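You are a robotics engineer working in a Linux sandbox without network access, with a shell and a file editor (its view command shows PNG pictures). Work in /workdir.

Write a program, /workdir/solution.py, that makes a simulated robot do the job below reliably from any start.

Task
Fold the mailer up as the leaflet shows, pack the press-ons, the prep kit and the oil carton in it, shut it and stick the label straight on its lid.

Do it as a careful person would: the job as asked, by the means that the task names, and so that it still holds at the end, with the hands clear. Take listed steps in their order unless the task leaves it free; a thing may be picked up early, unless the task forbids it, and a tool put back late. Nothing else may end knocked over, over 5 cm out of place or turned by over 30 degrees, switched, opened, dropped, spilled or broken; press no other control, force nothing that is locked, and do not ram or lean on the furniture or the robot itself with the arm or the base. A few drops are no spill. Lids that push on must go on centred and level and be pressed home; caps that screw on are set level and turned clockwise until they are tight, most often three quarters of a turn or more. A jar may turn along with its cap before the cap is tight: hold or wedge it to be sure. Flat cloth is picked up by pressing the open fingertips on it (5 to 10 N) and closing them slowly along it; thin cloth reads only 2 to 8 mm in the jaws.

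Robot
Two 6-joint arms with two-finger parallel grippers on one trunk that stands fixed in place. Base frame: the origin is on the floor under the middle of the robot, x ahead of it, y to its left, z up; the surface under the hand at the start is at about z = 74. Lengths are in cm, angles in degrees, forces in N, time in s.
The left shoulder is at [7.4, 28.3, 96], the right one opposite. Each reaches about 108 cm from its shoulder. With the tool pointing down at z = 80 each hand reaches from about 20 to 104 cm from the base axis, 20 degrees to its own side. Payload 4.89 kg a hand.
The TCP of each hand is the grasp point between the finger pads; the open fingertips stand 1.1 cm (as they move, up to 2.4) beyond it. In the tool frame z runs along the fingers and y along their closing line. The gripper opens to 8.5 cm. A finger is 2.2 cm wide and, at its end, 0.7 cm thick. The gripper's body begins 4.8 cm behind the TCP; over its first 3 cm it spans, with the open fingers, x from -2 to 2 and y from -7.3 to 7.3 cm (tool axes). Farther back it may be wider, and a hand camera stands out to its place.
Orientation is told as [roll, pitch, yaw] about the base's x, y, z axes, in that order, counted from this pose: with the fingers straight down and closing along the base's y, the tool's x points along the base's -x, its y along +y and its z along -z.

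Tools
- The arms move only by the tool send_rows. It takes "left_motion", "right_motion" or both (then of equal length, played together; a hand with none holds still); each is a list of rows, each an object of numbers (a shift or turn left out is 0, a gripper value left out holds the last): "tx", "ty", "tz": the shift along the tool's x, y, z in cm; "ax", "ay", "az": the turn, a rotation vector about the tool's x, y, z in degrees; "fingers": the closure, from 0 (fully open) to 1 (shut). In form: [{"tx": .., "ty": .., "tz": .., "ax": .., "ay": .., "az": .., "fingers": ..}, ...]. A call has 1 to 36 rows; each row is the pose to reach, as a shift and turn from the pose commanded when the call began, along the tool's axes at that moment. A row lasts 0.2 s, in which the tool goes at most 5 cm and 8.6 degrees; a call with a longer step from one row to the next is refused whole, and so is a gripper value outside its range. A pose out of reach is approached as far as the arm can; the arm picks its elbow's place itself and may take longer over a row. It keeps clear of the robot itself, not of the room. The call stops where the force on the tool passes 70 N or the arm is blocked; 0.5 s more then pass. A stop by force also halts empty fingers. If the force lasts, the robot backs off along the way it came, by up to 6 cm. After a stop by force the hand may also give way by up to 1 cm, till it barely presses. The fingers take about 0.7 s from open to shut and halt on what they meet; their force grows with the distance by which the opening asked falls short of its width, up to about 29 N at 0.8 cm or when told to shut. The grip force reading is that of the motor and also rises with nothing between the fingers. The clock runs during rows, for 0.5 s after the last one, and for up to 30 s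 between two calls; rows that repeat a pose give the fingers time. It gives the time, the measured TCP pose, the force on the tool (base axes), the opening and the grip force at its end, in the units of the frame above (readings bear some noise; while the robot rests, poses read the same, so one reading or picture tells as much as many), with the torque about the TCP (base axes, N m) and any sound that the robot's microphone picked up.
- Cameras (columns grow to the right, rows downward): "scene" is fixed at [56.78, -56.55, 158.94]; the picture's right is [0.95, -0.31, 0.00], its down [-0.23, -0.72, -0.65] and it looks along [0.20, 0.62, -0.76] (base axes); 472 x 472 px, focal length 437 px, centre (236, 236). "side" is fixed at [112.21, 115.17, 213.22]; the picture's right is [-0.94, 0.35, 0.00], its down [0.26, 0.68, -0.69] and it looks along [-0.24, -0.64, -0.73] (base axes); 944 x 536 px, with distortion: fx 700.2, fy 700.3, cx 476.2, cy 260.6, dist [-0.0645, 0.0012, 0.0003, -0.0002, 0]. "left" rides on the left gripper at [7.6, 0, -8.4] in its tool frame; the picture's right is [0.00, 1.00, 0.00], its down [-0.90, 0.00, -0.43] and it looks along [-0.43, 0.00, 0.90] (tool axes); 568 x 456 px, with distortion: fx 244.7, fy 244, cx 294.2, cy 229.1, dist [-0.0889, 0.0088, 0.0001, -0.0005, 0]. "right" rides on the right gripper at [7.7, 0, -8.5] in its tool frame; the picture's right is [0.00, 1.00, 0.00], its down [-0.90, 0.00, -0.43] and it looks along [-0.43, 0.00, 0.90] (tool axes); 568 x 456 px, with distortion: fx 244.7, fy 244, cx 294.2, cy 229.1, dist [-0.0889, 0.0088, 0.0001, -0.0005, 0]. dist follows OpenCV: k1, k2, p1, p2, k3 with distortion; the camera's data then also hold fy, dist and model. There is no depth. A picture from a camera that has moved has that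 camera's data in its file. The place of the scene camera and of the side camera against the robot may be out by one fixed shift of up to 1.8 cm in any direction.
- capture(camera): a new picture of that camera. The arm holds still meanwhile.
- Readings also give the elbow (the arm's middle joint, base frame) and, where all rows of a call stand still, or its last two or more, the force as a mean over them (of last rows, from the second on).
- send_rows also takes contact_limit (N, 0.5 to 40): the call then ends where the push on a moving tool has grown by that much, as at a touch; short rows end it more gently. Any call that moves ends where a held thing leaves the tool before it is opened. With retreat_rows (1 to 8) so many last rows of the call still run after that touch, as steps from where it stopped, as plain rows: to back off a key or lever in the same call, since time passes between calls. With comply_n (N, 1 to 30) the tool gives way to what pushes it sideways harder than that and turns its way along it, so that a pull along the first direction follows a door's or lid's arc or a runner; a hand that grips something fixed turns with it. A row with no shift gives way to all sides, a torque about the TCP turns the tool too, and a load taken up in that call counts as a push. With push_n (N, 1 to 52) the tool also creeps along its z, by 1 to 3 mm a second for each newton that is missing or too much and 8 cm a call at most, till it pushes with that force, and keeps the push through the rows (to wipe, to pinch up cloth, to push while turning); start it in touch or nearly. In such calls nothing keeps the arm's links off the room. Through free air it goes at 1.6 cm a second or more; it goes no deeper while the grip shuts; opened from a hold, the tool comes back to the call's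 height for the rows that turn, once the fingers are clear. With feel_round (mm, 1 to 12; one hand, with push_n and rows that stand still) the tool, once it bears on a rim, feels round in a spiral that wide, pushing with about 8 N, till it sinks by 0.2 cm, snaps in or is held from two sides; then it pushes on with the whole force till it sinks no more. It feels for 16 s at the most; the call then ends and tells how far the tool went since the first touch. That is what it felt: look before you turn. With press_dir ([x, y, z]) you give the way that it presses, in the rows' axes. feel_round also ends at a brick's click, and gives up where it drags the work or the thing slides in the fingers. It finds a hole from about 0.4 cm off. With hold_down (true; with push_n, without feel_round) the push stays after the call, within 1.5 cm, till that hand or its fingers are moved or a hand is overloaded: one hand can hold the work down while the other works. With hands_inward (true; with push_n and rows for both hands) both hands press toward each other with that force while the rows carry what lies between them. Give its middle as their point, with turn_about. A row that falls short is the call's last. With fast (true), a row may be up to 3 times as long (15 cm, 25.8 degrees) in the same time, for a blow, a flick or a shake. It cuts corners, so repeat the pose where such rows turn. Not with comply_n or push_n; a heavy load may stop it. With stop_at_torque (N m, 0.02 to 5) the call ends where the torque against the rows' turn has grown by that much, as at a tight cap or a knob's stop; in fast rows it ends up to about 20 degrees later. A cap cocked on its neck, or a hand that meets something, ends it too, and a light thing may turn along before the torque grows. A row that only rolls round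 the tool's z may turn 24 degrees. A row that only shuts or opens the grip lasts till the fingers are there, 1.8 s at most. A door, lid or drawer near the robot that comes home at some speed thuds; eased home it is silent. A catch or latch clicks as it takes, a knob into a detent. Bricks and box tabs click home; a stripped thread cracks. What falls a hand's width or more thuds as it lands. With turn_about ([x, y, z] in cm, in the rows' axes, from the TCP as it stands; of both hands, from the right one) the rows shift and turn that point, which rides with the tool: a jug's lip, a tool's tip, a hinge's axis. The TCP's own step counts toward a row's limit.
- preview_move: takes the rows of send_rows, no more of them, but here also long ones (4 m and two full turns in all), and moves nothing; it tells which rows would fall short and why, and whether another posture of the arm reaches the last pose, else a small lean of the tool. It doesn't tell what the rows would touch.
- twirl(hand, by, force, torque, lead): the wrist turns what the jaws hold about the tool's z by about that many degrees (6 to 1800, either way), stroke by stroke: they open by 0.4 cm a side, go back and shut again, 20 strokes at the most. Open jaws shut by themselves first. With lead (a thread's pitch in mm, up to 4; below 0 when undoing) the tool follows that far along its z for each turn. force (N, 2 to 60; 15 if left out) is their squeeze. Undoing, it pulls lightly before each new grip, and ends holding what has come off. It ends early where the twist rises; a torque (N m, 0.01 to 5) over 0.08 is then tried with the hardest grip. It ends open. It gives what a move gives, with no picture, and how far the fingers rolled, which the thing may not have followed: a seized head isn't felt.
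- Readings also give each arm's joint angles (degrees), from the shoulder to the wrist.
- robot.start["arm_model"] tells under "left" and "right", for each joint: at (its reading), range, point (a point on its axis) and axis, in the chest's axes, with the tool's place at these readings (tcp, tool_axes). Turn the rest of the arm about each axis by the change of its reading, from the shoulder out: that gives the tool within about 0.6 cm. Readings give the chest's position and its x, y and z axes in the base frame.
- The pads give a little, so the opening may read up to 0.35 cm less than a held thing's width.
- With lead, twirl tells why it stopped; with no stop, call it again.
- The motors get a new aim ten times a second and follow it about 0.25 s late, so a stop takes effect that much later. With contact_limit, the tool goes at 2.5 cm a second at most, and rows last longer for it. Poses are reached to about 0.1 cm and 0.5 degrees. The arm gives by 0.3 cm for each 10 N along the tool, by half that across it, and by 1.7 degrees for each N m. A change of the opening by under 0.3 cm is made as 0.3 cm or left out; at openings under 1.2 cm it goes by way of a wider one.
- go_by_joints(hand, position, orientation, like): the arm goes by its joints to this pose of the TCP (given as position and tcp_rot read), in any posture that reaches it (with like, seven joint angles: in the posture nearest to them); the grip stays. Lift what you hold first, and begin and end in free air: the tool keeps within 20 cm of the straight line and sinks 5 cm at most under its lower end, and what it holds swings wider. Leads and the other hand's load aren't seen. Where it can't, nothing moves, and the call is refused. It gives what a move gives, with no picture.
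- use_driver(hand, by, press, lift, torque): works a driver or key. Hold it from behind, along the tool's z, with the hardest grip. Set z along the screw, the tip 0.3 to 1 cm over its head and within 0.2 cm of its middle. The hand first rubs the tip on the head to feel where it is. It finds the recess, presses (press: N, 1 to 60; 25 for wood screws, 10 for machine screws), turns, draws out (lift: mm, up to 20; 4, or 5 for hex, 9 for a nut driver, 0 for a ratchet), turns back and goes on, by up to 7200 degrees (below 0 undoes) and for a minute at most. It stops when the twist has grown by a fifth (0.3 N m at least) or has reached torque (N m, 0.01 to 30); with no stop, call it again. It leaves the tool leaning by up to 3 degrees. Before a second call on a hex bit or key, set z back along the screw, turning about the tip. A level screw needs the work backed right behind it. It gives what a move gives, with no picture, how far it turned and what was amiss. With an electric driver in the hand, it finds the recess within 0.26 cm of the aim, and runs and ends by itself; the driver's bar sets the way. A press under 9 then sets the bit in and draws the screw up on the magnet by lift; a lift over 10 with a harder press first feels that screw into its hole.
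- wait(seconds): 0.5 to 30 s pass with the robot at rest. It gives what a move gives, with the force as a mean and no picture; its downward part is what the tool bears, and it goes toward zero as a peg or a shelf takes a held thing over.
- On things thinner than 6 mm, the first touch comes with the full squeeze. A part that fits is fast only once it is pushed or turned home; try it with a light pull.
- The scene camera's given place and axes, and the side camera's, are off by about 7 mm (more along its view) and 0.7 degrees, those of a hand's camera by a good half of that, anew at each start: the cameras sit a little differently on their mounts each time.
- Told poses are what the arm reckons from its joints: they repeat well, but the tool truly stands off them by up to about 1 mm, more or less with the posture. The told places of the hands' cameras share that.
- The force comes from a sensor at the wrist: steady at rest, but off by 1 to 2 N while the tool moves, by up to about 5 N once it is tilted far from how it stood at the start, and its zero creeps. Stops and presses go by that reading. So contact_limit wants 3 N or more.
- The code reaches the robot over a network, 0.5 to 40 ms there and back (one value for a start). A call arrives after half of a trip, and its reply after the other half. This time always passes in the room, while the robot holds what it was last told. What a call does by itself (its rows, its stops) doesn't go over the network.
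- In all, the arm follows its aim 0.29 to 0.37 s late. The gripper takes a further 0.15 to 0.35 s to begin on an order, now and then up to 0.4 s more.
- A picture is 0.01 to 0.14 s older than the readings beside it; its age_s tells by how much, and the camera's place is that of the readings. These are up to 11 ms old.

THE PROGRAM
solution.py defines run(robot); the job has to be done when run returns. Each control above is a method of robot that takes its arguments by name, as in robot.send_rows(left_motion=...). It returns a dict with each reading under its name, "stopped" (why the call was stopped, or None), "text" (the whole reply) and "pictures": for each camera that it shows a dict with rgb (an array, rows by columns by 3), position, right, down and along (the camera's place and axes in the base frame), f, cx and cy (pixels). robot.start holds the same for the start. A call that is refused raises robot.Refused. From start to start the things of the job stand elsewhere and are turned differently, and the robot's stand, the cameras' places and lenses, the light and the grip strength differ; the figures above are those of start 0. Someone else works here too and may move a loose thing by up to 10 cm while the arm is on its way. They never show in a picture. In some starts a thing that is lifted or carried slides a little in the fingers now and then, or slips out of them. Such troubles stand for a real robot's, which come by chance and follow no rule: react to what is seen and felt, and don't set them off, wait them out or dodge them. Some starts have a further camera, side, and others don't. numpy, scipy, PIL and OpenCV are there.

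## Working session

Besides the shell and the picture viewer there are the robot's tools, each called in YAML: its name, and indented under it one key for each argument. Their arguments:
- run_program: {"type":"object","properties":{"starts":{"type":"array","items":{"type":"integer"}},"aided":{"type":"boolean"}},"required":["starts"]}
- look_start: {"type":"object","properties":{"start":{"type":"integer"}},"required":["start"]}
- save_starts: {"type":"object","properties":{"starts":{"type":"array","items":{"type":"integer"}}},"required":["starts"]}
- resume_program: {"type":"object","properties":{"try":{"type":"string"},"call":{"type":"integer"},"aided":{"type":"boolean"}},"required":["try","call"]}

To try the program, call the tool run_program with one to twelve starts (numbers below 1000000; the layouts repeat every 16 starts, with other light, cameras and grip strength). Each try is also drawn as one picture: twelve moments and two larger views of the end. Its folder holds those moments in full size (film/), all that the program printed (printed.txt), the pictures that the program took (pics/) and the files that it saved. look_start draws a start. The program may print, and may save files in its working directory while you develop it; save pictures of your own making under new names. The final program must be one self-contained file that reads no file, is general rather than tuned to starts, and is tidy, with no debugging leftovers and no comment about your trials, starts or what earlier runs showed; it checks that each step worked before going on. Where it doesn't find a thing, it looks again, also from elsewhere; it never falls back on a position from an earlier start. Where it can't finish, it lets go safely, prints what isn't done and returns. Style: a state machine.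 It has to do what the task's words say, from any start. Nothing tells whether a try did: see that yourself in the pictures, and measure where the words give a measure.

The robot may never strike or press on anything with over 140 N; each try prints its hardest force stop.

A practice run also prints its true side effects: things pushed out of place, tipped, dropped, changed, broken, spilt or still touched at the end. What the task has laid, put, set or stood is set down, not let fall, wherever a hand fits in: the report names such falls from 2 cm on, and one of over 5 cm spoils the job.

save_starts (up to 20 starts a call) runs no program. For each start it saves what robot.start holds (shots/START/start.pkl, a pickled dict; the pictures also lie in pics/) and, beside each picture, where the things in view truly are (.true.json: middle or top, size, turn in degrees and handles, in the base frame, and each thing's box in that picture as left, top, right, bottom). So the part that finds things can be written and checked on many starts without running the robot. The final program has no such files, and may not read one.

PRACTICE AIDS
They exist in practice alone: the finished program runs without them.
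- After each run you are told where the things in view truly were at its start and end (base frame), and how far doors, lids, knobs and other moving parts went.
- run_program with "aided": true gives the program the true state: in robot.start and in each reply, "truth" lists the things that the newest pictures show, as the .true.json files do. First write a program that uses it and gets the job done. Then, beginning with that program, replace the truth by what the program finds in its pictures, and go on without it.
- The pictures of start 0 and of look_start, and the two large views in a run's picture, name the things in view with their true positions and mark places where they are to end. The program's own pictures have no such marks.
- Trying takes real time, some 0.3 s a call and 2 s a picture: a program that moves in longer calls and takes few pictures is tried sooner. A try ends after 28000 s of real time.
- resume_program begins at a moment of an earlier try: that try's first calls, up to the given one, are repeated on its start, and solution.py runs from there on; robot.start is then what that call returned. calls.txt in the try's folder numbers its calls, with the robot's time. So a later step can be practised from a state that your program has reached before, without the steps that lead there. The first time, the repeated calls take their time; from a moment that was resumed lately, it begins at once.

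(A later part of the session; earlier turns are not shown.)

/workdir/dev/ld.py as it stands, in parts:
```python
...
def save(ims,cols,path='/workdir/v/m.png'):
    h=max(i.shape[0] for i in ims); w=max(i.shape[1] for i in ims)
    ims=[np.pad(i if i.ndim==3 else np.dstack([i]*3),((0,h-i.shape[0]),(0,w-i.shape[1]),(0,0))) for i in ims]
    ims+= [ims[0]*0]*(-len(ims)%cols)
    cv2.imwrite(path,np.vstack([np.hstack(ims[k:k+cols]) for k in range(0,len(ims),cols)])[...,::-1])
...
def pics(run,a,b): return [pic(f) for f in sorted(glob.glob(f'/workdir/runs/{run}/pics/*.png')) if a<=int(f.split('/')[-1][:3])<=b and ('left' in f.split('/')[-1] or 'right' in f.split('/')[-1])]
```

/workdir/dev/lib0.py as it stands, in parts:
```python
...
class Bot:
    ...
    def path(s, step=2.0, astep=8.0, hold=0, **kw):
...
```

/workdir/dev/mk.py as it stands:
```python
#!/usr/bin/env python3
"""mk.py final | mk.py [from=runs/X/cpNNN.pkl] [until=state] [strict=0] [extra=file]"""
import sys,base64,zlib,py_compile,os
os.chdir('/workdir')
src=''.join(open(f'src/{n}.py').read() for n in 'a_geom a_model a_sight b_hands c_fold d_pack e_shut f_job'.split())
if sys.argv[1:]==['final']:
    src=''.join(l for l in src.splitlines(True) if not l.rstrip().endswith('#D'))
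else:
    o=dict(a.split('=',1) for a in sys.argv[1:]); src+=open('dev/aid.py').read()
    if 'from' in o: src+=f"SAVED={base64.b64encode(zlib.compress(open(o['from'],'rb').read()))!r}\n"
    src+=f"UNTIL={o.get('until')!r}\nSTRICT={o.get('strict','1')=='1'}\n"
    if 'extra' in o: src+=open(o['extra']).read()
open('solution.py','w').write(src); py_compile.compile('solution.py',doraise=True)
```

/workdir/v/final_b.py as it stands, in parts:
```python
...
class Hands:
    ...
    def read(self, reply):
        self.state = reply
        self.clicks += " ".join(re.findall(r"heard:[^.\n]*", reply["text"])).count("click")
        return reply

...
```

View /workdir/v/m.png

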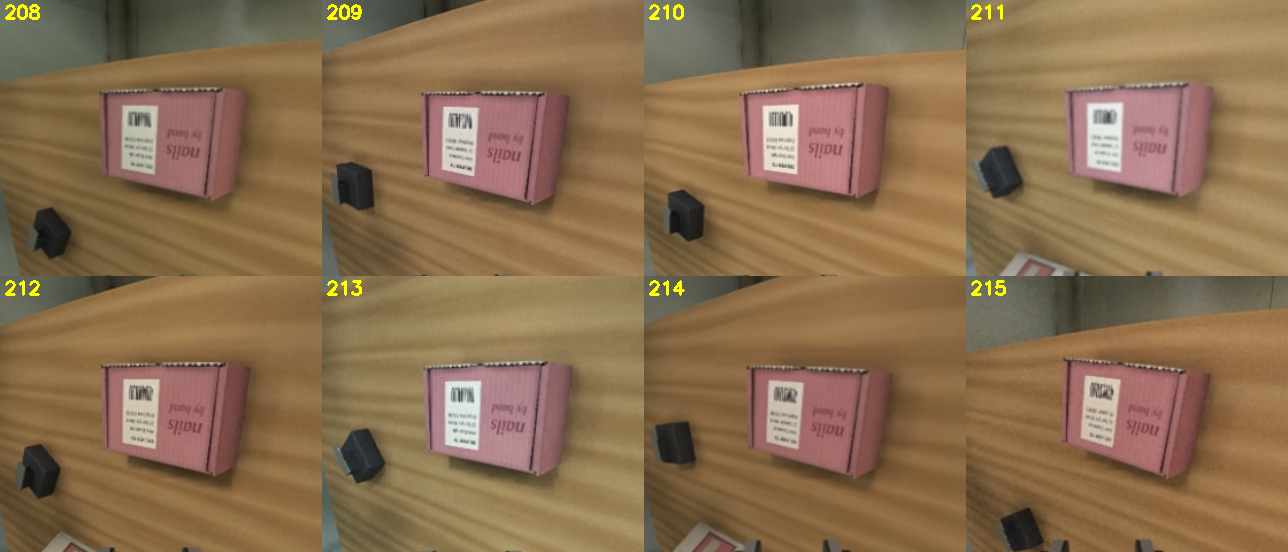

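run_program:
  starts: [216,217,218,219,220,221,222,223]

```text
start 216: the program ran to its end; ended at 932 s after 403 calls; force stops 0; side effects: none; picture: runs/068_start216/film.png
truly, at the start (base frame, cm): mailer middle [60.9, 2.5, 74.1], turned 154.0 degrees; press-ons middle [69.5, 31.9, 74.8], turned -30.0 degrees; mailer inside top [60.7, 2.1, 74.3], turned 154.0 degrees; prep kit middle [83.3, 37.7, 74.8], turned 77.0 degrees; oil carton middle [57.4, 33.2, 74.9], turned -42.0 degrees; label middle [59.1, -32.8, 81.5], turned -104.0 degrees; mailer lid middle [52.9, -13.8, 74.1], turned to -0.0 degrees (shut 90.0, open 0.0); mailer back wall middle [56.8, -5.8, 74.1], turned to -0.0 degrees (shut 90.0, open 0.0); mailer left lid wing middle [62.3, -18.5, 74.1], turned to 0.0 degrees (shut 90.0, open 0.0); mailer right lid wing middle [43.3, -9.2, 74.1], turned to 0.0 degrees (shut 90.0, open 0.0); mailer left back ear middle [67.3, -10.8, 74.1], turned to 0.0 degrees (shut 90.0, open 0.0); mailer tuck flap middle [49.0, -21.5, 74.1], turned to -0.0 degrees (shut 90.0, open 0.0); mailer right back ear middle [46.5, -0.5, 74.1], turned to 0.0 degrees (shut 90.0, open 0.0); mailer right front ear middle [54.4, 15.7, 74.1], turned to -0.0 degrees (shut 90.0, open 0.0); mailer front wall middle [64.9, 10.7, 74.1], turned to 0.0 degrees (shut 90.0, open 0.0); mailer left outer wall middle [72.2, -3.1, 74.1], turned to -0.0 degrees (shut 90.0, open 0.0)
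truly, at the end (base frame, cm): mailer middle [59.1, 13.4, 74.1], turned -93.0 degrees; press-ons middle [59.9, 16.2, 75.1], turned -3.0 degrees; mailer inside top [59.5, 13.4, 74.3], turned -93.0 degrees; prep kit middle [59.2, 9.8, 75.1], turned -3.0 degrees; label middle [59.0, 11.0, 80.6], turned -93.0 degrees; mailer left wall top middle [59.6, 22.4, 80.6], turned to 91.9 degrees (shut 90.0, open 0.0); mailer right wall top middle [58.7, 4.4, 80.6], turned to 94.1 degrees (shut 90.0, open 0.0); mailer left lid wing middle [59.6, 21.5, 78.0], turned to 91.6 degrees (shut 90.0, open 0.0); mailer left outer wall middle [59.6, 22.8, 77.4], turned to 89.6 degrees (shut 90.0, open 0.0); mailer right lid wing middle [58.8, 5.2, 78.0], turned to 90.7 degrees (shut 90.0, open 0.0); mailer right back ear middle [61.9, 4.3, 77.2], turned to 89.5 degrees (shut 90.0, open 0.0); mailer left back ear middle [62.8, 22.3, 77.2], turned to 89.5 degrees (shut 90.0, open 0.0); mailer right outer wall middle [58.7, 4.1, 77.4], turned to 89.6 degrees (shut 90.0, open 0.0); mailer left inner wall middle [59.6, 22.0, 77.4], turned to 87.5 degrees (shut 90.0, open 0.0); mailer right inner wall middle [58.7, 4.8, 77.4], turned to 85.3 degrees (shut 90.0, open 0.0); mailer left front ear middle [56.3, 22.6, 77.3], turned to 89.5 degrees (shut 90.0, open 0.0)
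truly, parts that move: mailer lid turns from 90 (shut) to 0 (open) degrees: -0 at the start, -1 to 91.5 on the way, 91.5 at the end; mailer back wall turns from 90 (shut) to 0 (open) degrees: -0 at the start, -0.1 to 152.4 on the way, 90.8 at the end; mailer left lid wing turns from 90 (shut) to 0 (open) degrees: 0 at the start, 0 to 157.1 on the way, 91.6 at the end; mailer right lid wing turns from 90 (shut) to 0 (open) degrees: 0 at the start, 0 to 155.4 on the way, 90.7 at the end; mailer left back ear turns from 90 (shut) to 0 (open) degrees: 0 at the start, -42.5 to 149.1 on the way, 89.5 at the end; mailer tuck flap turns from 90 (shut) to 0 (open) degrees: -0 at the start, -0.3 to 107.9 on the way, 88.1 at the end; mailer right back ear turns from 90 (shut) to 0 (open) degrees: 0 at the start, -45.1 to 157.6 on the way, 89.5 at the end; mailer right front ear turns from 90 (shut) to 0 (open) degrees: -0 at the start, -0 to 155.5 on the way, 89.5 at the end
The mailer is folded, packed, shut and labelled.

start 217: the program ran to its end; ended at 479 s after 205 calls; force stops 4, the hardest at 70 N; side effects: none; picture: runs/068_start217/film.png
truly, at the start (base frame, cm): mailer middle [72.0, -7.0, 74.1], turned 33.0 degrees; press-ons middle [65.9, 33.5, 74.8], turned -52.0 degrees; mailer inside top [71.8, -6.7, 74.3], turned 33.0 degrees; prep kit middle [67.7, 44.9, 74.8], turned -33.0 degrees; oil carton middle [85.4, 34.3, 74.9], turned -14.0 degrees; label middle [70.5, -40.8, 81.5], turned -58.0 degrees; mailer left inner wall middle [55.4, -17.7, 74.1], turned to 0.0 degrees (shut 90.0, open 0.0); mailer left wall top middle [58.4, -15.8, 74.1], turned to 0.0 degrees (shut 90.0, open 0.0); mailer left outer wall middle [61.4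, -13.8, 74.1], turned to -0.0 degrees (shut 90.0, open 0.0); mailer tuck flap middle [57.6, 15.5, 74.1], turned to -0.0 degrees (shut 90.0, open 0.0); mailer left front ear middle [67.1, -20.9, 74.1], turned to -0.0 degrees (shut 90.0, open 0.0); mailer left back ear middle [57.4, -5.7, 74.1], turned to 0.0 degrees (shut 90.0, open 0.0); mailer right lid wing middle [71.2, 14.0, 74.1], turned to 0.0 degrees (shut 90.0, open 0.0); mailer lid middle [62.3, 8.2, 74.1], turned to -0.0 degrees (shut 90.0, open 0.0); mailer left lid wing middle [53.3, 2.6, 74.1], turned to 0.0 degrees (shut 90.0, open 0.0); label feeder middle [72.8, -39.3, 77.7], turned -58.0 degrees
truly, at the end (base frame, cm): mailer middle [62.8, 0.9, 74.1], turned -90.0 degrees; press-ons middle [52.3, 40.2, 74.8], turned -52.0 degrees; mailer inside top [63.2, 0.9, 74.3], turned -90.0 degrees; prep kit middle [67.7, 44.9, 74.8], turned -33.0 degrees; oil carton middle [86.3, 38.1, 74.9], turned -14.0 degrees; label middle [70.5, -40.8, 81.5], turned -58.0 degrees; mailer right inner wall middle [62.8, -18.8, 74.1], turned to 0.3 degrees (shut 90.0, open 0.0); mailer right wall top middle [62.8, -15.3, 74.2], turned to -0.3 degrees (shut 90.0, open 0.0); mailer right outer wall middle [62.8, -11.7, 74.2], turned to 0.0 degrees (shut 90.0, open 0.0); mailer left lid wing middle [76.9, 11.5, 83.3], turned to -1.4 degrees (shut 90.0, open 0.0); mailer right front ear middle [55.9, -10.7, 77.1], turned to 0.1 degrees (shut 90.0, open 0.0); mailer right back ear middle [70.8, -10.7, 76.5], turned to -1.2 degrees (shut 90.0, open 0.0); mailer left back ear middle [69.3, 11.7, 77.8], turned to 46.4 degrees (shut 90.0, open 0.0); mailer left inner wall middle [62.8, 20.6, 74.2], turned to -0.0 degrees (shut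 90.0, open 0.0); mailer left wall top middle [62.8, 17.1, 74.2], turned to -0.2 degrees (shut 90.0, open 0.0); label feeder middle [72.8, -39.3, 77.7], turned -58.0 degrees
truly, parts that move: mailer left inner wall turns from 90 (shut) to 0 (open) degrees: 0 at the start, -0.1 to 0 on the way, -0 at the end; mailer left wall top turns from 90 (shut) to 0 (open) degrees: 0 at the start, -0.8 to 0.6 on the way, -0.2 at the end; mailer left outer wall turns from 90 (shut) to 0 (open) degrees: -0 at the start, -2.1 to 0.4 on the way, 0.1 at the end; mailer tuck flap turns from 90 (shut) to 0 (open) degrees: -0 at the start, -0 to 0.1 on the way, 0.1 at the end; mailer left front ear turns from 90 (shut) to 0 (open) degrees: -0 at the start, -0 to 0.1 on the way, 0 at the end; mailer left back ear turns from 90 (shut) to 0 (open) degrees: 0 at the start, 0 to 86.1 on the way, 46.4 at the end; mailer right lid wing turns from 90 (shut) to 0 (open) degrees: 0 at the start, 0 to 1.1 on the way, 1 at the end; mailer lid turns from 90 (shut) to 0 (open) degrees: -0 at the start, -0.9 to 9.3 on the way, -0.9 at the end
back wall: the back wall doesn't stand
back wall: stopped in row 33 (left hand): the force on the tool passed its limit at 70 N (the readings are from after the stop); the commanded pose is now the measured one
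back wall: stopped in row 33 (left hand): the force on the tool passed its limit at 70 N (the readings are from after the stop); the commanded pose is now the measured one
back wall: stopped in row 33 (left hand): the force on the tool passed its limit at 70 N (the readings are from after the stop); the commanded pose is now the measured one
back wall: stopped in row 33 (left hand): the force on the tool passed its limit at 70 N (the readings are from after the stop); the commanded pose is now the measured one
Not done: back wall, ears, left side, right side, pack, wings, shut, take label, stick label, check

start 218: the program ran to its end; ended at 869 s after 375 calls; force stops 0; side effects: none; picture: runs/068_start218/film.png
truly, at the start (base frame, cm): mailer middle [59.6, -0.5, 74.1], turned -119.0 degrees; press-ons middle [60.0, 28.0, 74.8], turned 90.0 degrees; mailer inside top [60.0, -0.7, 74.3], turned -119.0 degrees; prep kit middle [80.7, 12.6, 74.8], turned 159.0 degrees; oil carton middle [76.0, 28.2, 74.9], turned -121.0 degrees; label middle [54.9, -35.3, 81.5], turned -103.0 degrees; mailer right outer wall middle [53.6, -11.6, 74.1], turned to -0.0 degrees (shut 90.0, open 0.0); mailer right wall top middle [51.9, -14.7, 74.1], turned to 0.0 degrees (shut 90.0, open 0.0); mailer right inner wall middle [50.2, -17.8, 74.1], turned to 0.0 degrees (shut 90.0, open 0.0); mailer right back ear middle [62.0, -15.0, 74.1], turned to 0.0 degrees (shut 90.0, open 0.0); mailer right front ear middle [46.1, -6.4, 74.1], turned to -0.0 degrees (shut 90.0, open 0.0); mailer back wall middle [67.7, -4.9, 74.1], turned to -0.0 degrees (shut 90.0, open 0.0); mailer left inner wall middle [69.0, 16.8, 74.1], turned to 0.0 degrees (shut 90.0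, open 0.0); mailer right lid wing middle [70.5, -18.5, 74.1], turned to 0.0 degrees (shut 90.0, open 0.0); mailer front wall middle [51.6, 3.8, 74.1], turned to 0.0 degrees (shut 90.0, open 0.0); mailer left wall top middle [67.3, 13.7, 74.1], turned to 0.0 degrees (shut 90.0, open 0.0)
truly, at the end (base frame, cm): mailer middle [60.3, 10.0, 74.1], turned -91.0 degrees; press-ons middle [60.9, 12.7, 75.1], turned 180.0 degrees; mailer inside top [60.7, 9.9, 74.3], turned -91.0 degrees; prep kit middle [60.7, 6.2, 75.1], turned 180.0 degrees; oil carton middle [58.3, 9.3, 76.9], turned 90.0 degrees; label middle [60.5, 7.6, 80.6], turned -91.0 degrees; mailer left wall top middle [60.4, 19.0, 80.7], turned to 87.7 degrees (shut 90.0, open 0.0); mailer right wall top middle [60.2, 0.9, 80.6], turned to 93.5 degrees (shut 90.0, open 0.0); mailer left lid wing middle [60.5, 18.1, 78.0], turned to 90.6 degrees (shut 90.0, open 0.0); mailer right lid wing middle [60.3, 1.7, 78.0], turned to 89.8 degrees (shut 90.0, open 0.0); mailer left outer wall middle [60.4, 19.3, 77.4], turned to 89.6 degrees (shut 90.0, open 0.0); mailer left back ear middle [63.6, 18.9, 77.2], turned to 89.5 degrees (shut 90.0, open 0.0); mailer right back ear middle [63.4, 0.9, 77.2], turned to 89.5 degrees (shut 90.0, open 0.0); mailer right outer wall middle [60.2, 0.6, 77.4], turned to 89.6 degrees (shut 90.0, open 0.0); mailer left inner wall middle [60.4, 18.6, 77.5], turned to 91.6 degrees (shut 90.0, open 0.0); mailer right inner wall middle [60.2, 1.3, 77.4], turned to 85.8 degrees (shut 90.0, open 0.0)
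truly, parts that move: mailer right outer wall turns from 90 (shut) to 0 (open) degrees: -0 at the start, -0 to 90.2 on the way, 89.6 at the end; mailer right wall top turns from 90 (shut) to 0 (open) degrees: 0 at the start, -0.9 to 99 on the way, 93.5 at the end; mailer right inner wall turns from 90 (shut) to 0 (open) degrees: 0 at the start, 0 to 109.2 on the way, 85.8 at the end; mailer right back ear turns from 90 (shut) to 0 (open) degrees: 0 at the start, -44 to 153.6 on the way, 89.5 at the end; mailer right front ear turns from 90 (shut) to 0 (open) degrees: -0 at the start, -0 to 158 on the way, 89.5 at the end; mailer back wall turns from 90 (shut) to 0 (open) degrees: -0 at the start, -0 to 152.1 on the way, 90.8 at the end; mailer left inner wall turns from 90 (shut) to 0 (open) degrees: 0 at the start, -0.1 to 120.7 on the way, 91.6 at the end; mailer right lid wing turns from 90 (shut) to 0 (open) degrees: 0 at the start, 0 to 153.8 on the way, 89.8 at the end
The mailer is folded, packed, shut and labelled.

start 219: the program ran to its end; ended at 914 s after 391 calls; force stops 0; side effects: none; picture: runs/068_start219/film.png
truly, at the start (base frame, cm): mailer middle [63.0, -16.0, 74.1], turned -95.0 degrees; press-ons middle [60.3, 22.9, 74.8], turned -98.0 degrees; mailer inside top [63.4, -16.0, 74.3], turned -95.0 degrees; prep kit middle [78.2, 12.0, 74.8], turned 17.0 degrees; oil carton middle [88.3, 16.9, 74.9], turned 100.0 degrees; label middle [81.8, -44.0, 81.5], turned -125.0 degrees; mailer right outer wall middle [61.9, -28.6, 74.1], turned to -0.0 degrees (shut 90.0, open 0.0); mailer right wall top middle [61.6, -32.1, 74.1], turned to 0.0 degrees (shut 90.0, open 0.0); mailer right inner wall middle [61.3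, -35.6, 74.1], turned to 0.0 degrees (shut 90.0, open 0.0); mailer right front ear middle [53.0, -26.8, 74.1], turned to -0.0 degrees (shut 90.0, open 0.0); mailer right back ear middle [71.0, -28.4, 74.1], turned to 0.0 degrees (shut 90.0, open 0.0); mailer front wall middle [53.9, -15.2, 74.1], turned to 0.0 degrees (shut 90.0, open 0.0); mailer back wall middle [72.1, -16.8, 74.1], turned to -0.0 degrees (shut 90.0, open 0.0); mailer right lid wing middle [80.2, -28.1, 74.1], turned to 0.0 degrees (shut 90.0, open 0.0); mailer lid middle [81.0, -17.5, 74.1], turned to -0.0 degrees (shut 90.0, open 0.0); mailer left inner wall middle [64.6, 3.6, 74.1], turned to 0.0 degrees (shut 90.0, open 0.0)
truly, at the end (base frame, cm): mailer middle [65.4, -0.6, 74.1], turned -93.0 degrees; press-ons middle [66.2, 2.3, 75.1], turned 177.0 degrees; mailer inside top [65.8, -0.6, 74.3], turned -93.0 degrees; prep kit middle [65.6, -4.2, 75.1], turned -3.0 degrees; oil carton middle [63.2, -1.4, 76.9], turned 87.0 degrees; label middle [65.4, -3.1, 80.6], turned -93.0 degrees; mailer left wall top middle [65.9, 8.4, 80.6], turned to 91.0 degrees (shut 90.0, open 0.0); mailer right wall top middle [65.0, -9.6, 80.6], turned to 93.8 degrees (shut 90.0, open 0.0); mailer left lid wing middle [66.0, 7.6, 78.0], turned to 90.3 degrees (shut 90.0, open 0.0); mailer right lid wing middle [65.1, -8.7, 78.0], turned to 91.0 degrees (shut 90.0, open 0.0); mailer left outer wall middle [65.9, 8.8, 77.4], turned to 89.6 degrees (shut 90.0, open 0.0); mailer right back ear middle [68.2, -9.7, 77.2], turned to 89.5 degrees (shut 90.0, open 0.0); mailer left back ear middle [69.1, 8.3, 77.2], turned to 89.5 degrees (shut 90.0, open 0.0); mailer right outer wall middle [65.0, -9.9, 77.4], turned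 to 89.6 degrees (shut 90.0, open 0.0); mailer left inner wall middle [65.9, 8.1, 77.4], turned to 88.4 degrees (shut 90.0, open 0.0); mailer right inner wall middle [65.0, -9.2, 77.4], turned to 85.5 degrees (shut 90.0, open 0.0)
truly, parts that move: mailer right outer wall turns from 90 (shut) to 0 (open) degrees: -0 at the start, -0.2 to 90.3 on the way, 89.6 at the end; mailer right wall top turns from 90 (shut) to 0 (open) degrees: 0 at the start, -0.9 to 99.2 on the way, 93.8 at the end; mailer right inner wall turns from 90 (shut) to 0 (open) degrees: 0 at the start, 0 to 109.1 on the way, 85.5 at the end; mailer right front ear turns from 90 (shut) to 0 (open) degrees: -0 at the start, -0 to 154.9 on the way, 89.5 at the end; mailer right back ear turns from 90 (shut) to 0 (open) degrees: 0 at the start, -44.1 to 155.6 on the way, 89.5 at the end; mailer front wall turns from 90 (shut) to 0 (open) degrees: 0 at the start, 0 to 125.8 on the way, 89.4 at the end; mailer back wall turns from 90 (shut) to 0 (open) degrees: -0 at the start, -0 to 152.2 on the way, 90.8 at the end; mailer right lid wing turns from 90 (shut) to 0 (open) degrees: 0 at the start, 0 to 155.5 on the way, 91 at the end
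The mailer is folded, packed, shut and labelled.

start 220: the program ran to its end; ended at 1074 s after 446 calls; force stops 0; side effects: none; picture: runs/068_start220/film.png
truly, at the start (base frame, cm): mailer middle [56.6, -0.6, 74.1], turned 93.0 degrees; press-ons middle [44.9, 26.6, 74.8], turned 107.0 degrees; mailer inside top [56.2, -0.6, 74.3], turned 93.0 degrees; prep kit middle [53.8, 28.6, 74.8], turned -80.0 degrees; oil carton middle [73.5, 29.0, 74.9], turned 88.0 degrees; label middle [63.2, -35.2, 81.5], turned -125.0 degrees; mailer left front ear middle [66.2, -11.8, 74.1], turned to -0.0 degrees (shut 90.0, open 0.0); mailer left outer wall middle [57.2, -13.2, 74.1], turned to -0.0 degrees (shut 90.0, open 0.0); mailer left wall top middle [57.4, -16.8, 74.1], turned to 0.0 degrees (shut 90.0, open 0.0); mailer left inner wall middle [57.5, -20.3, 74.1], turned to 0.0 degrees (shut 90.0, open 0.0); mailer front wall middle [65.7, -0.2, 74.1], turned to 0.0 degrees (shut 90.0, open 0.0); mailer left back ear middle [48.2, -12.7, 74.1], turned to 0.0 degrees (shut 90.0, open 0.0); label feeder middle [65.5, -36.8, 77.7], turned -125.0 degrees; mailer back wall middle [47.5, -1.0, 74.1], turned to -0.0 degrees (shut 90.0, open 0.0); mailer right front ear middle [65.1, 11.4, 74.1], turned to -0.0 degrees (shut 90.0, open 0.0); mailer left lid wing middle [38.9, -12.1, 74.1], turned to 0.0 degrees (shut 90.0, open 0.0)
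truly, at the end (base frame, cm): mailer middle [62.0, 12.0, 74.1], turned -89.0 degrees; press-ons middle [62.6, 14.9, 75.1], turned -179.0 degrees; mailer inside top [62.4, 12.0, 74.3], turned -89.0 degrees; prep kit middle [62.4, 8.5, 75.1], turned 1.0 degrees; oil carton middle [59.9, 11.2, 76.9], turned -89.0 degrees; label middle [62.3, 9.7, 80.6], turned -90.0 degrees; mailer right wall top middle [62.2, 3.0, 80.6], turned to 94.3 degrees (shut 90.0, open 0.0); mailer left wall top middle [61.9, 21.0, 80.7], turned to 89.5 degrees (shut 90.0, open 0.0); mailer right lid wing middle [62.3, 3.8, 78.0], turned to 90.0 degrees (shut 90.0, open 0.0); mailer left lid wing middle [62.0, 20.2, 78.0], turned to 90.0 degrees (shut 90.0, open 0.0); mailer right outer wall middle [62.2, 2.6, 77.4], turned to 89.6 degrees (shut 90.0, open 0.0); mailer right back ear middle [65.4, 3.0, 77.2], turned to 89.5 degrees (shut 90.0, open 0.0); mailer left back ear middle [65.1, 21.0, 77.2], turned to 89.5 degrees (shut 90.0, open 0.0); mailer left outer wall middle [61.9, 21.3, 77.4], turned to 89.6 degrees (shut 90.0, open 0.0); mailer right inner wall middle [62.2, 3.3, 77.4], turned to 85.0 degrees (shut 90.0, open 0.0); mailer left inner wall middle [61.9, 20.6, 77.5], turned to 89.9 degrees (shut 90.0, open 0.0)
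truly, parts that move: mailer left front ear turns from 90 (shut) to 0 (open) degrees: -0 at the start, -0 to 154.6 on the way, 89.5 at the end; mailer left outer wall turns from 90 (shut) to 0 (open) degrees: -0 at the start, -0 to 90.5 on the way, 89.6 at the end; mailer left wall top turns from 90 (shut) to 0 (open) degrees: 0 at the start, -0.5 to 91.3 on the way, 89.5 at the end; mailer left inner wall turns from 90 (shut) to 0 (open) degrees: 0 at the start, 0 to 120.1 on the way, 89.9 at the end; mailer front wall turns from 90 (shut) to 0 (open) degrees: 0 at the start, 0 to 128.2 on the way, 89.4 at the end; mailer left back ear turns from 90 (shut) to 0 (open) degrees: 0 at the start, -43.2 to 149.4 on the way, 89.5 at the end; mailer back wall turns from 90 (shut) to 0 (open) degrees: -0 at the start, -0 to 152.4 on the way, 90.8 at the end; mailer right front ear turns from 90 (shut) to 0 (open) degrees: -0 at the start, -0 to 155.1 on the way, 89.5 at the end
The mailer is folded, packed, shut and labelled.

start 221: the program ran to its end; ended at 901 s after 386 calls; force stops 0; side effects: none; picture: runs/068_start221/film.png
truly, at the start (base frame, cm): mailer middle [72.3, 17.9, 74.1], turned 147.0 degrees; press-ons middle [64.6, 54.6, 74.8], turned 12.0 degrees; mailer inside top [72.1, 17.6, 74.3], turned 147.0 degrees; prep kit middle [79.4, 43.6, 74.8], turned -81.0 degrees; oil carton middle [96.0, 39.3, 74.9], turned -62.0 degrees; label middle [83.9, -24.7, 81.5], turned -64.0 degrees; mailer tuck flap middle [57.7, -4.5, 74.1], turned to -0.0 degrees (shut 90.0, open 0.0); mailer lid middle [62.4, 2.7, 74.1], turned to -0.0 degrees (shut 90.0, open 0.0); mailer right lid wing middle [53.5, 8.4, 74.1], turned to 0.0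 degrees (shut 90.0, open 0.0); mailer back wall middle [67.3, 10.2, 74.1], turned to -0.0 degrees (shut 90.0, open 0.0); mailer left lid wing middle [71.3, -3.1, 74.1], turned to 0.0 degrees (shut 90.0, open 0.0); mailer right back ear middle [57.6, 16.7, 74.1], turned to 0.0 degrees (shut 90.0, open 0.0); mailer left back ear middle [77.1, 4.1, 74.1], turned to 0.0 degrees (shut 90.0, open 0.0); mailer right inner wall middle [55.7, 28.7, 74.1], turned to -0.0 degrees (shut 90.0, open 0.0); mailer right front ear middle [67.4, 31.8, 74.1], turned to -0.0 degrees (shut 90.0, open 0.0); mailer right outer wall middle [61.7, 24.8, 74.1], turned to -0.0 degrees (shut 90.0, open 0.0)
truly, at the end (base frame, cm): mailer middle [67.1, 8.6, 74.1], turned -96.0 degrees; press-ons middle [68.0, 11.5, 75.1], turned -6.0 degrees; mailer inside top [67.5, 8.5, 74.3], turned -96.0 degrees; prep kit middle [67.3, 5.0, 75.1], turned -6.0 degrees; oil carton middle [65.0, 8.0, 76.9], turned 85.0 degrees; label middle [66.8, 6.3, 80.6], turned -96.0 degrees; mailer left wall top middle [68.0, 17.5, 80.7], turned to 90.2 degrees (shut 90.0, open 0.0); mailer right wall top middle [66.2, -0.4, 80.6], turned to 94.1 degrees (shut 90.0, open 0.0); mailer left lid wing middle [68.0, 16.6, 78.0], turned to 92.5 degrees (shut 90.0, open 0.0); mailer right back ear middle [69.4, -0.7, 77.2], turned to 89.5 degrees (shut 90.0, open 0.0); mailer right lid wing middle [66.4, 0.4, 78.0], turned to 91.5 degrees (shut 90.0, open 0.0); mailer left outer wall middle [68.0, 17.9, 77.4], turned to 89.6 degrees (shut 90.0, open 0.0); mailer right outer wall middle [66.1, -0.8, 77.4], turned to 89.6 degrees (shut 90.0, open 0.0); mailer left inner wall middle [67.9, 17.2, 77.4], turned to 89.2 degrees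 (shut 90.0, open 0.0); mailer left back ear middle [71.2, 17.2, 77.2], turned to 89.5 degrees (shut 90.0, open 0.0); mailer right inner wall middle [66.2, 0.0, 77.4], turned to 85.3 degrees (shut 90.0, open 0.0)
truly, parts that move: mailer tuck flap turns from 90 (shut) to 0 (open) degrees: -0 at the start, -0.3 to 109.7 on the way, 88.1 at the end; mailer lid turns from 90 (shut) to 0 (open) degrees: -0 at the start, -1.4 to 91.5 on the way, 91.5 at the end; mailer right lid wing turns from 90 (shut) to 0 (open) degrees: 0 at the start, 0 to 157.1 on the way, 91.5 at the end; mailer back wall turns from 90 (shut) to 0 (open) degrees: -0 at the start, -0.1 to 153.3 on the way, 90.8 at the end; mailer left lid wing turns from 90 (shut) to 0 (open) degrees: 0 at the start, -0.4 to 158.4 on the way, 92.5 at the end; mailer right back ear turns from 90 (shut) to 0 (open) degrees: 0 at the start, -48.5 to 154.3 on the way, 89.5 at the end; mailer left back ear turns from 90 (shut) to 0 (open) degrees: 0 at the start, -43.8 to 147.7 on the way, 89.5 at the end; mailer right inner wall turns from 90 (shut) to 0 (open) degrees: -0 at the start, -0 to 108.2 on the way, 85.3 at the end
The mailer is folded, packed, shut and labelled.

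start 222: the program ran to its end; ended at 1273 s after 557 calls; force stops 0; side effects: none; picture: runs/068_start222/film.png
truly, at the start (base frame, cm): mailer middle [71.0, -3.0, 74.1], turned 106.0 degrees; press-ons middle [47.7, 40.2, 74.8], turned -155.0 degrees; mailer inside top [70.7, -3.1, 74.3], turned 106.0 degrees; prep kit middle [51.3, 18.4, 74.8], turned -69.0 degrees; oil carton middle [67.3, 31.0, 74.9], turned 162.0 degrees; label middle [59.5, -28.1, 81.5], turned -111.0 degrees; mailer left lid wing middle [56.4, -18.1, 74.1], turned to 0.0 degrees (shut 90.0, open 0.0); mailer lid middle [53.6, -7.9, 74.1], turned to -0.0 degrees (shut 90.0, open 0.0); label feeder middle [62.1, -29.1, 77.7], turned -111.0 degrees; mailer tuck flap middle [45.3, -10.2, 74.1], turned to -0.0 degrees (shut 90.0, open 0.0); mailer left back ear middle [65.5, -16.6, 74.1], turned to 0.0 degrees (shut 90.0, open 0.0); mailer back wall middle [62.2, -5.4, 74.1], turned to -0.0 degrees (shut 90.0, open 0.0); mailer right lid wing middle [50.7, 2.3, 74.1], turned to 0.0 degrees (shut 90.0, open 0.0); mailer left outer wall middle [74.5, -15.1, 74.1], turned to -0.0 degrees (shut 90.0, open 0.0); mailer left wall top middle [75.4, -18.5, 74.1], turned to 0.0 degrees (shut 90.0, open 0.0); mailer left inner wall middle [76.4, -21.9, 74.1], turned to 0.0 degrees (shut 90.0, open 0.0)
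truly, at the end (base frame, cm): mailer middle [59.8, 19.0, 74.1], turned -90.0 degrees; press-ons middle [60.4, 21.8, 75.1], turned -180.0 degrees; mailer inside top [60.2, 19.0, 74.3], turned -90.0 degrees; prep kit middle [60.5, 15.3, 75.1], turned 0.0 degrees; oil carton middle [57.9, 18.2, 76.9], turned 90.0 degrees; label middle [60.0, 16.4, 80.6], turned -90.0 degrees; mailer left wall top middle [59.8, 28.0, 80.6], turned to 90.7 degrees (shut 90.0, open 0.0); mailer right wall top middle [59.8, 10.0, 80.6], turned to 94.3 degrees (shut 90.0, open 0.0); mailer left lid wing middle [59.9, 27.1, 78.0], turned to 91.4 degrees (shut 90.0, open 0.0); mailer right lid wing middle [59.9, 10.8, 78.0], turned to 90.8 degrees (shut 90.0, open 0.0); mailer left outer wall middle [59.8, 28.4, 77.4], turned to 89.6 degrees (shut 90.0, open 0.0); mailer left back ear middle [63.0, 28.0, 77.2], turned to 89.5 degrees (shut 90.0, open 0.0); mailer right outer wall middle [59.8, 9.7, 77.4], turned to 89.6 degrees (shut 90.0, open 0.0); mailer right back ear middle [63.0, 10.0, 77.2], turned to 89.5 degrees (shut 90.0, open 0.0); mailer left inner wall middle [59.8, 27.6, 77.4], turned to 88.6 degrees (shut 90.0, open 0.0); mailer right inner wall middle [59.8, 10.4, 77.4], turned to 85.1 degrees (shut 90.0, open 0.0)
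truly, parts that move: mailer left lid wing turns from 90 (shut) to 0 (open) degrees: 0 at the start, 0 to 156.5 on the way, 91.4 at the end; mailer lid turns from 90 (shut) to 0 (open) degrees: -0 at the start, -1.3 to 91.5 on the way, 91.5 at the end; mailer tuck flap turns from 90 (shut) to 0 (open) degrees: -0 at the start, -0.1 to 115.9 on the way, 88.1 at the end; mailer left back ear turns from 90 (shut) to 0 (open) degrees: 0 at the start, -42.3 to 152 on the way, 89.5 at the end; mailer back wall turns from 90 (shut) to 0 (open) degrees: -0 at the start, -0.1 to 152.8 on the way, 90.8 at the end; mailer right lid wing turns from 90 (shut) to 0 (open) degrees: 0 at the start, 0 to 155.5 on the way, 90.8 at the end; mailer left outer wall turns from 90 (shut) to 0 (open) degrees: -0 at the start, -0 to 90.5 on the way, 89.6 at the end; mailer left wall top turns from 90 (shut) to 0 (open) degrees: 0 at the start, -0.7 to 92.4 on the way, 90.7 at the end
turn blank: the blank doesn't follow the fingers
pack: the fingers missed the prep kit
pack: stopped in row 5 (left hand): the held thing left the tool; the commanded pose is now the measured one
The mailer is folded, packed, shut and labelled.

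start 223: the program ran to its end; ended at 956 s after 418 calls; force stops 0; side effects: none; picture: runs/068_start223/film.png
truly, at the start (base frame, cm): mailer middle [69.1, -3.9, 74.1], turned 125.0 degrees; press-ons middle [71.4, 23.9, 74.8], turned -50.0 degrees; mailer inside top [68.8, -4.2, 74.3], turned 125.0 degrees; prep kit middle [58.3, 31.8, 74.8], turned 8.0 degrees; oil carton middle [88.5, 9.0, 74.9], turned -97.0 degrees; label middle [68.4, -40.2, 81.5], turned -115.0 degrees; label feeder middle [70.9, -41.4, 77.7], turned -115.0 degrees; mailer left lid wing middle [60.3, -23.1, 74.1], turned to 0.0 degrees (shut 90.0, open 0.0); mailer left back ear middle [68.4, -18.6, 74.1], turned to 0.0 degrees (shut 90.0, open 0.0); mailer left inner wall middle [80.4, -20.1, 74.1], turned to 0.0 degrees (shut 90.0, open 0.0); mailer left wall top middle [78.4, -17.2, 74.1], turned to 0.0 degrees (shut 90.0, open 0.0); mailer left outer wall middle [76.4, -14.3, 74.1], turned to -0.0 degrees (shut 90.0, open 0.0); mailer lid middle [54.3, -14.3, 74.1], turned to -0.0 degrees (shut 90.0, open 0.0); mailer right inner wall middle [57.8, 12.2, 74.1], turned to 0.0 degrees (shut 90.0, open 0.0); mailer tuck flap middle [47.2, -19.3, 74.1], turned to -0.0 degrees (shut 90.0, open 0.0); mailer back wall middle [61.6, -9.2, 74.1], turned to -0.0 degrees (shut 90.0, open 0.0)
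truly, at the end (base frame, cm): mailer middle [66.3, 5.4, 74.1], turned -92.0 degrees; press-ons middle [67.1, 8.4, 75.1], turned -2.0 degrees; mailer inside top [66.7, 5.4, 74.3], turned -92.0 degrees; prep kit middle [66.5, 1.8, 75.1], turned -2.0 degrees; oil carton middle [64.1, 4.8, 76.9], turned 88.0 degrees; label middle [66.2, 3.0, 80.6], turned -93.0 degrees; mailer left wall top middle [66.7, 14.5, 80.6], turned to 91.4 degrees (shut 90.0, open 0.0); mailer right wall top middle [66.0, -3.6, 80.6], turned to 94.4 degrees (shut 90.0, open 0.0); mailer left lid wing middle [66.7, 13.6, 78.0], turned to 90.8 degrees (shut 90.0, open 0.0); mailer right lid wing middle [66.1, -2.7, 78.0], turned to 92.0 degrees (shut 90.0, open 0.0); mailer right back ear middle [69.2, -3.7, 77.2], turned to 89.5 degrees (shut 90.0, open 0.0); mailer left outer wall middle [66.7, 14.8, 77.4], turned to 89.6 degrees (shut 90.0, open 0.0); mailer right outer wall middle [66.0, -3.9, 77.4], turned to 89.6 degrees (shut 90.0, open 0.0); mailer left back ear middle [69.9, 14.3, 77.2], turned to 89.5 degrees (shut 90.0, open 0.0); mailer left inner wall middle [66.6, 14.1, 77.4], turned to 88.0 degrees (shut 90.0, open 0.0); mailer right inner wall middle [66.0, -3.2, 77.4], turned to 84.9 degrees (shut 90.0, open 0.0)
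truly, parts that move: mailer left lid wing turns from 90 (shut) to 0 (open) degrees: 0 at the start, 0 to 155.6 on the way, 90.8 at the end; mailer left back ear turns from 90 (shut) to 0 (open) degrees: 0 at the start, -42.5 to 147.6 on the way, 89.5 at the end; mailer left inner wall turns from 90 (shut) to 0 (open) degrees: 0 at the start, 0 to 120.1 on the way, 88 at the end; mailer left wall top turns from 90 (shut) to 0 (open) degrees: 0 at the start, -0.3 to 93 on the way, 91.4 at the end; mailer left outer wall turns from 90 (shut) to 0 (open) degrees: -0 at the start, -0.1 to 90.5 on the way, 89.6 at the end; mailer lid turns from 90 (shut) to 0 (open) degrees: -0 at the start, -1.5 to 91.5 on the way, 91.5 at the end; mailer right inner wall turns from 90 (shut) to 0 (open) degrees: 0 at the start, 0 to 107.2 on the way, 84.9 at the end; mailer tuck flap turns from 90 (shut) to 0 (open) degrees: -0 at the start, -0.7 to 110.1 on the way, 88.1 at the end
make room: the fingers missed the prep kit
The mailer is folded, packed, shut and labelled.
```

```bash
cd /workdir; ls runs/068_start217/pics | tr '\n' ' '; echo; awk '{printf "%s:%s:%s ", $1,$2,substr($4,1,1)}' runs/068_start217/calls.txt | cut -c900-3000
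```

```text
000_left.json 000_left.png 000_right.json 000_right.png 000_scene.json 000_scene.png 000_side.json 000_side.png 003_left.json 003_left.png 004_right.json 004_right.png 008_left.json 008_left.png 009_right.json 009_right.png 012_left.json 012_left.png 013_right.json 013_right.png 016_left.json 016_left.png 019_left.json 019_left.png 023_right.json 023_right.png 026_right.json 026_right.png 030_left.json 030_left.png 044_left.json 044_left.png 059_left.json 059_left.png 060_right.json 060_right.png 075_left.json 075_left.png 076_right.json 076_right.png 090_left.json 090_left.png 091_right.json 091_right.png 103_left.json 103_left.png 104_right.json 104_right.png 125_left.json 125_left.png 126_right.json 126_right.png 137_left.json 137_left.png 138_right.json 138_right.png 179_left.json 179_left.png 180_right.json 180_right.png 183_left.json 183_left.png 184_right.json 184_right.png 194_left.json 194_left.png 195_right.json 195_right.png 208_left.json 208_left.png 209_right.json 209_right.png 221_left.json 221_left.png 222_right.json 222_right.png 234_left.json 234_left.png 235_right.json 235_right.png 
:190.9:s 90:192.7:s 91:194.5:s 92:196.3:s 93:198.1:s 94:205.9:s 95:207.5:s 96:209.3:s 97:210.3:s 98:213.8:s 99:216.4:s 100:216.4:c 101:216.4:c 102:219.9:s 103:222.9:s 104:225.6:s 105:227.8:s 106:230.2:s 107:231.6:s 108:233.0:s 109:236.4:s 110:236.4:c 111:236.4:c 112:240.0:s 113:243.0:s 114:245.6:s 115:247.0:s 116:249.8:s 117:251.2:s 118:252.6:s 119:254.8:s 120:256.2:s 121:260.0:s 122:262.0:s 123:263.6:s 124:271.4:s 125:272.4:s 126:275.0:s 127:276.0:s 128:277.8:s 129:281.6:s 130:283.6:s 131:285.2:s 132:293.8:s 133:297.9:s 134:301.2:s 135:303.1:s 136:310.0:s 137:311.8:s 138:319.6:s 139:322.6:s 140:326.8:s 141:328.0:s 142:328.9:s 143:330.3:s 144:337.3:s 145:340.9:s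 146:340.9:c 147:340.9:c 148:342.5:s 149:343.9:s 150:343.9:c 151:343.9:c 152:347.5:s 153:350.3:s 154:352.7:s 155:354.5:s 156:356.7:s 157:358.1:s 158:359.5:s 159:363.5:s 160:363.5:c 161:363.6:c 162:367.5:s 163:369.4:s 164:371.0:s 165:378.3:s 166:379.7:s 167:381.1:s 168:382.5:s 169:383.9:s 170:390.9:s 171:394.5:s 172:394.5:c 173:394.6:c 174:398.6:s 175:400.3:s 176:401.9:s 177:409.2:s 178:410.6:s 179:412.8:s 180:414.2:s 181:415.6:s 182:422.6:s 183:426.3:s 184:426.3:c 185:426.3:c 186:430.8:s 187:432.6:s 188:434.2:s 189:441.5:s 190:442.9:s 191:444.3:s 192:445.7:s 193:447.1:s 194:454.1:s 195:457.7:s 196:457.7:c 197:457.8:c 198:462.3:s 199:464.2:s 200:465.9:s 201:473.1:s 202:474.5:s 203:475.9:s 204:477.3:s 205:478.7:s 
```

View /workdir/runs/068_start217/film.png

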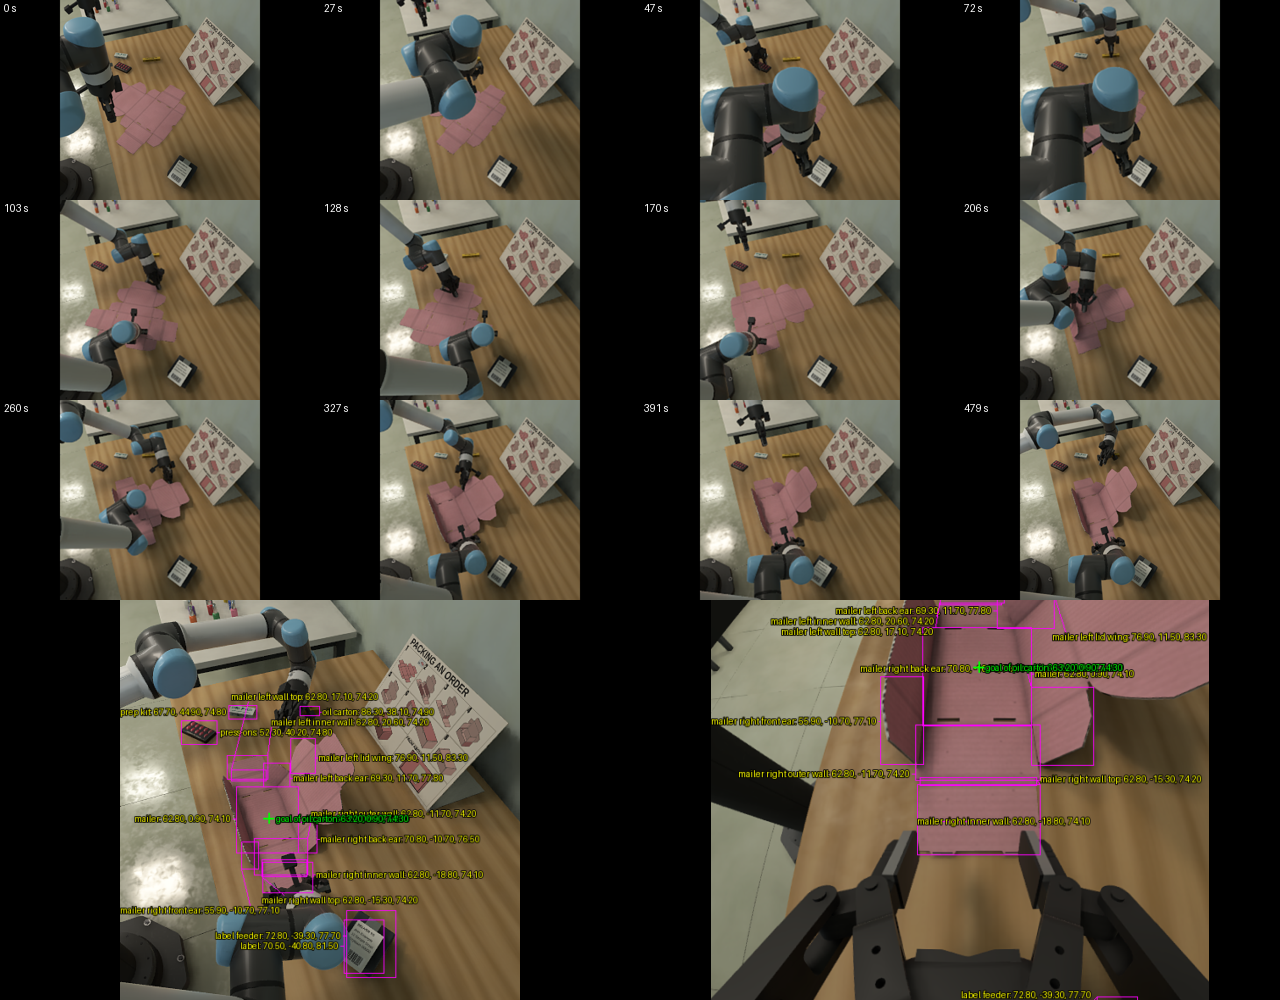

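```bash
cd /workdir; python dev/mk.py until=ears; python - <<'E'
import sys; sys.path.insert(0,'dev')
exec(open('dev/ld.py').read())
ims=[p['rgb'] for h,p in pics('068_start217',137,184)]
save([cv2.resize(i[:330,100:500],None,fx=1,fy=1) for i in ims],2)
E
```

```text
(no output)
```

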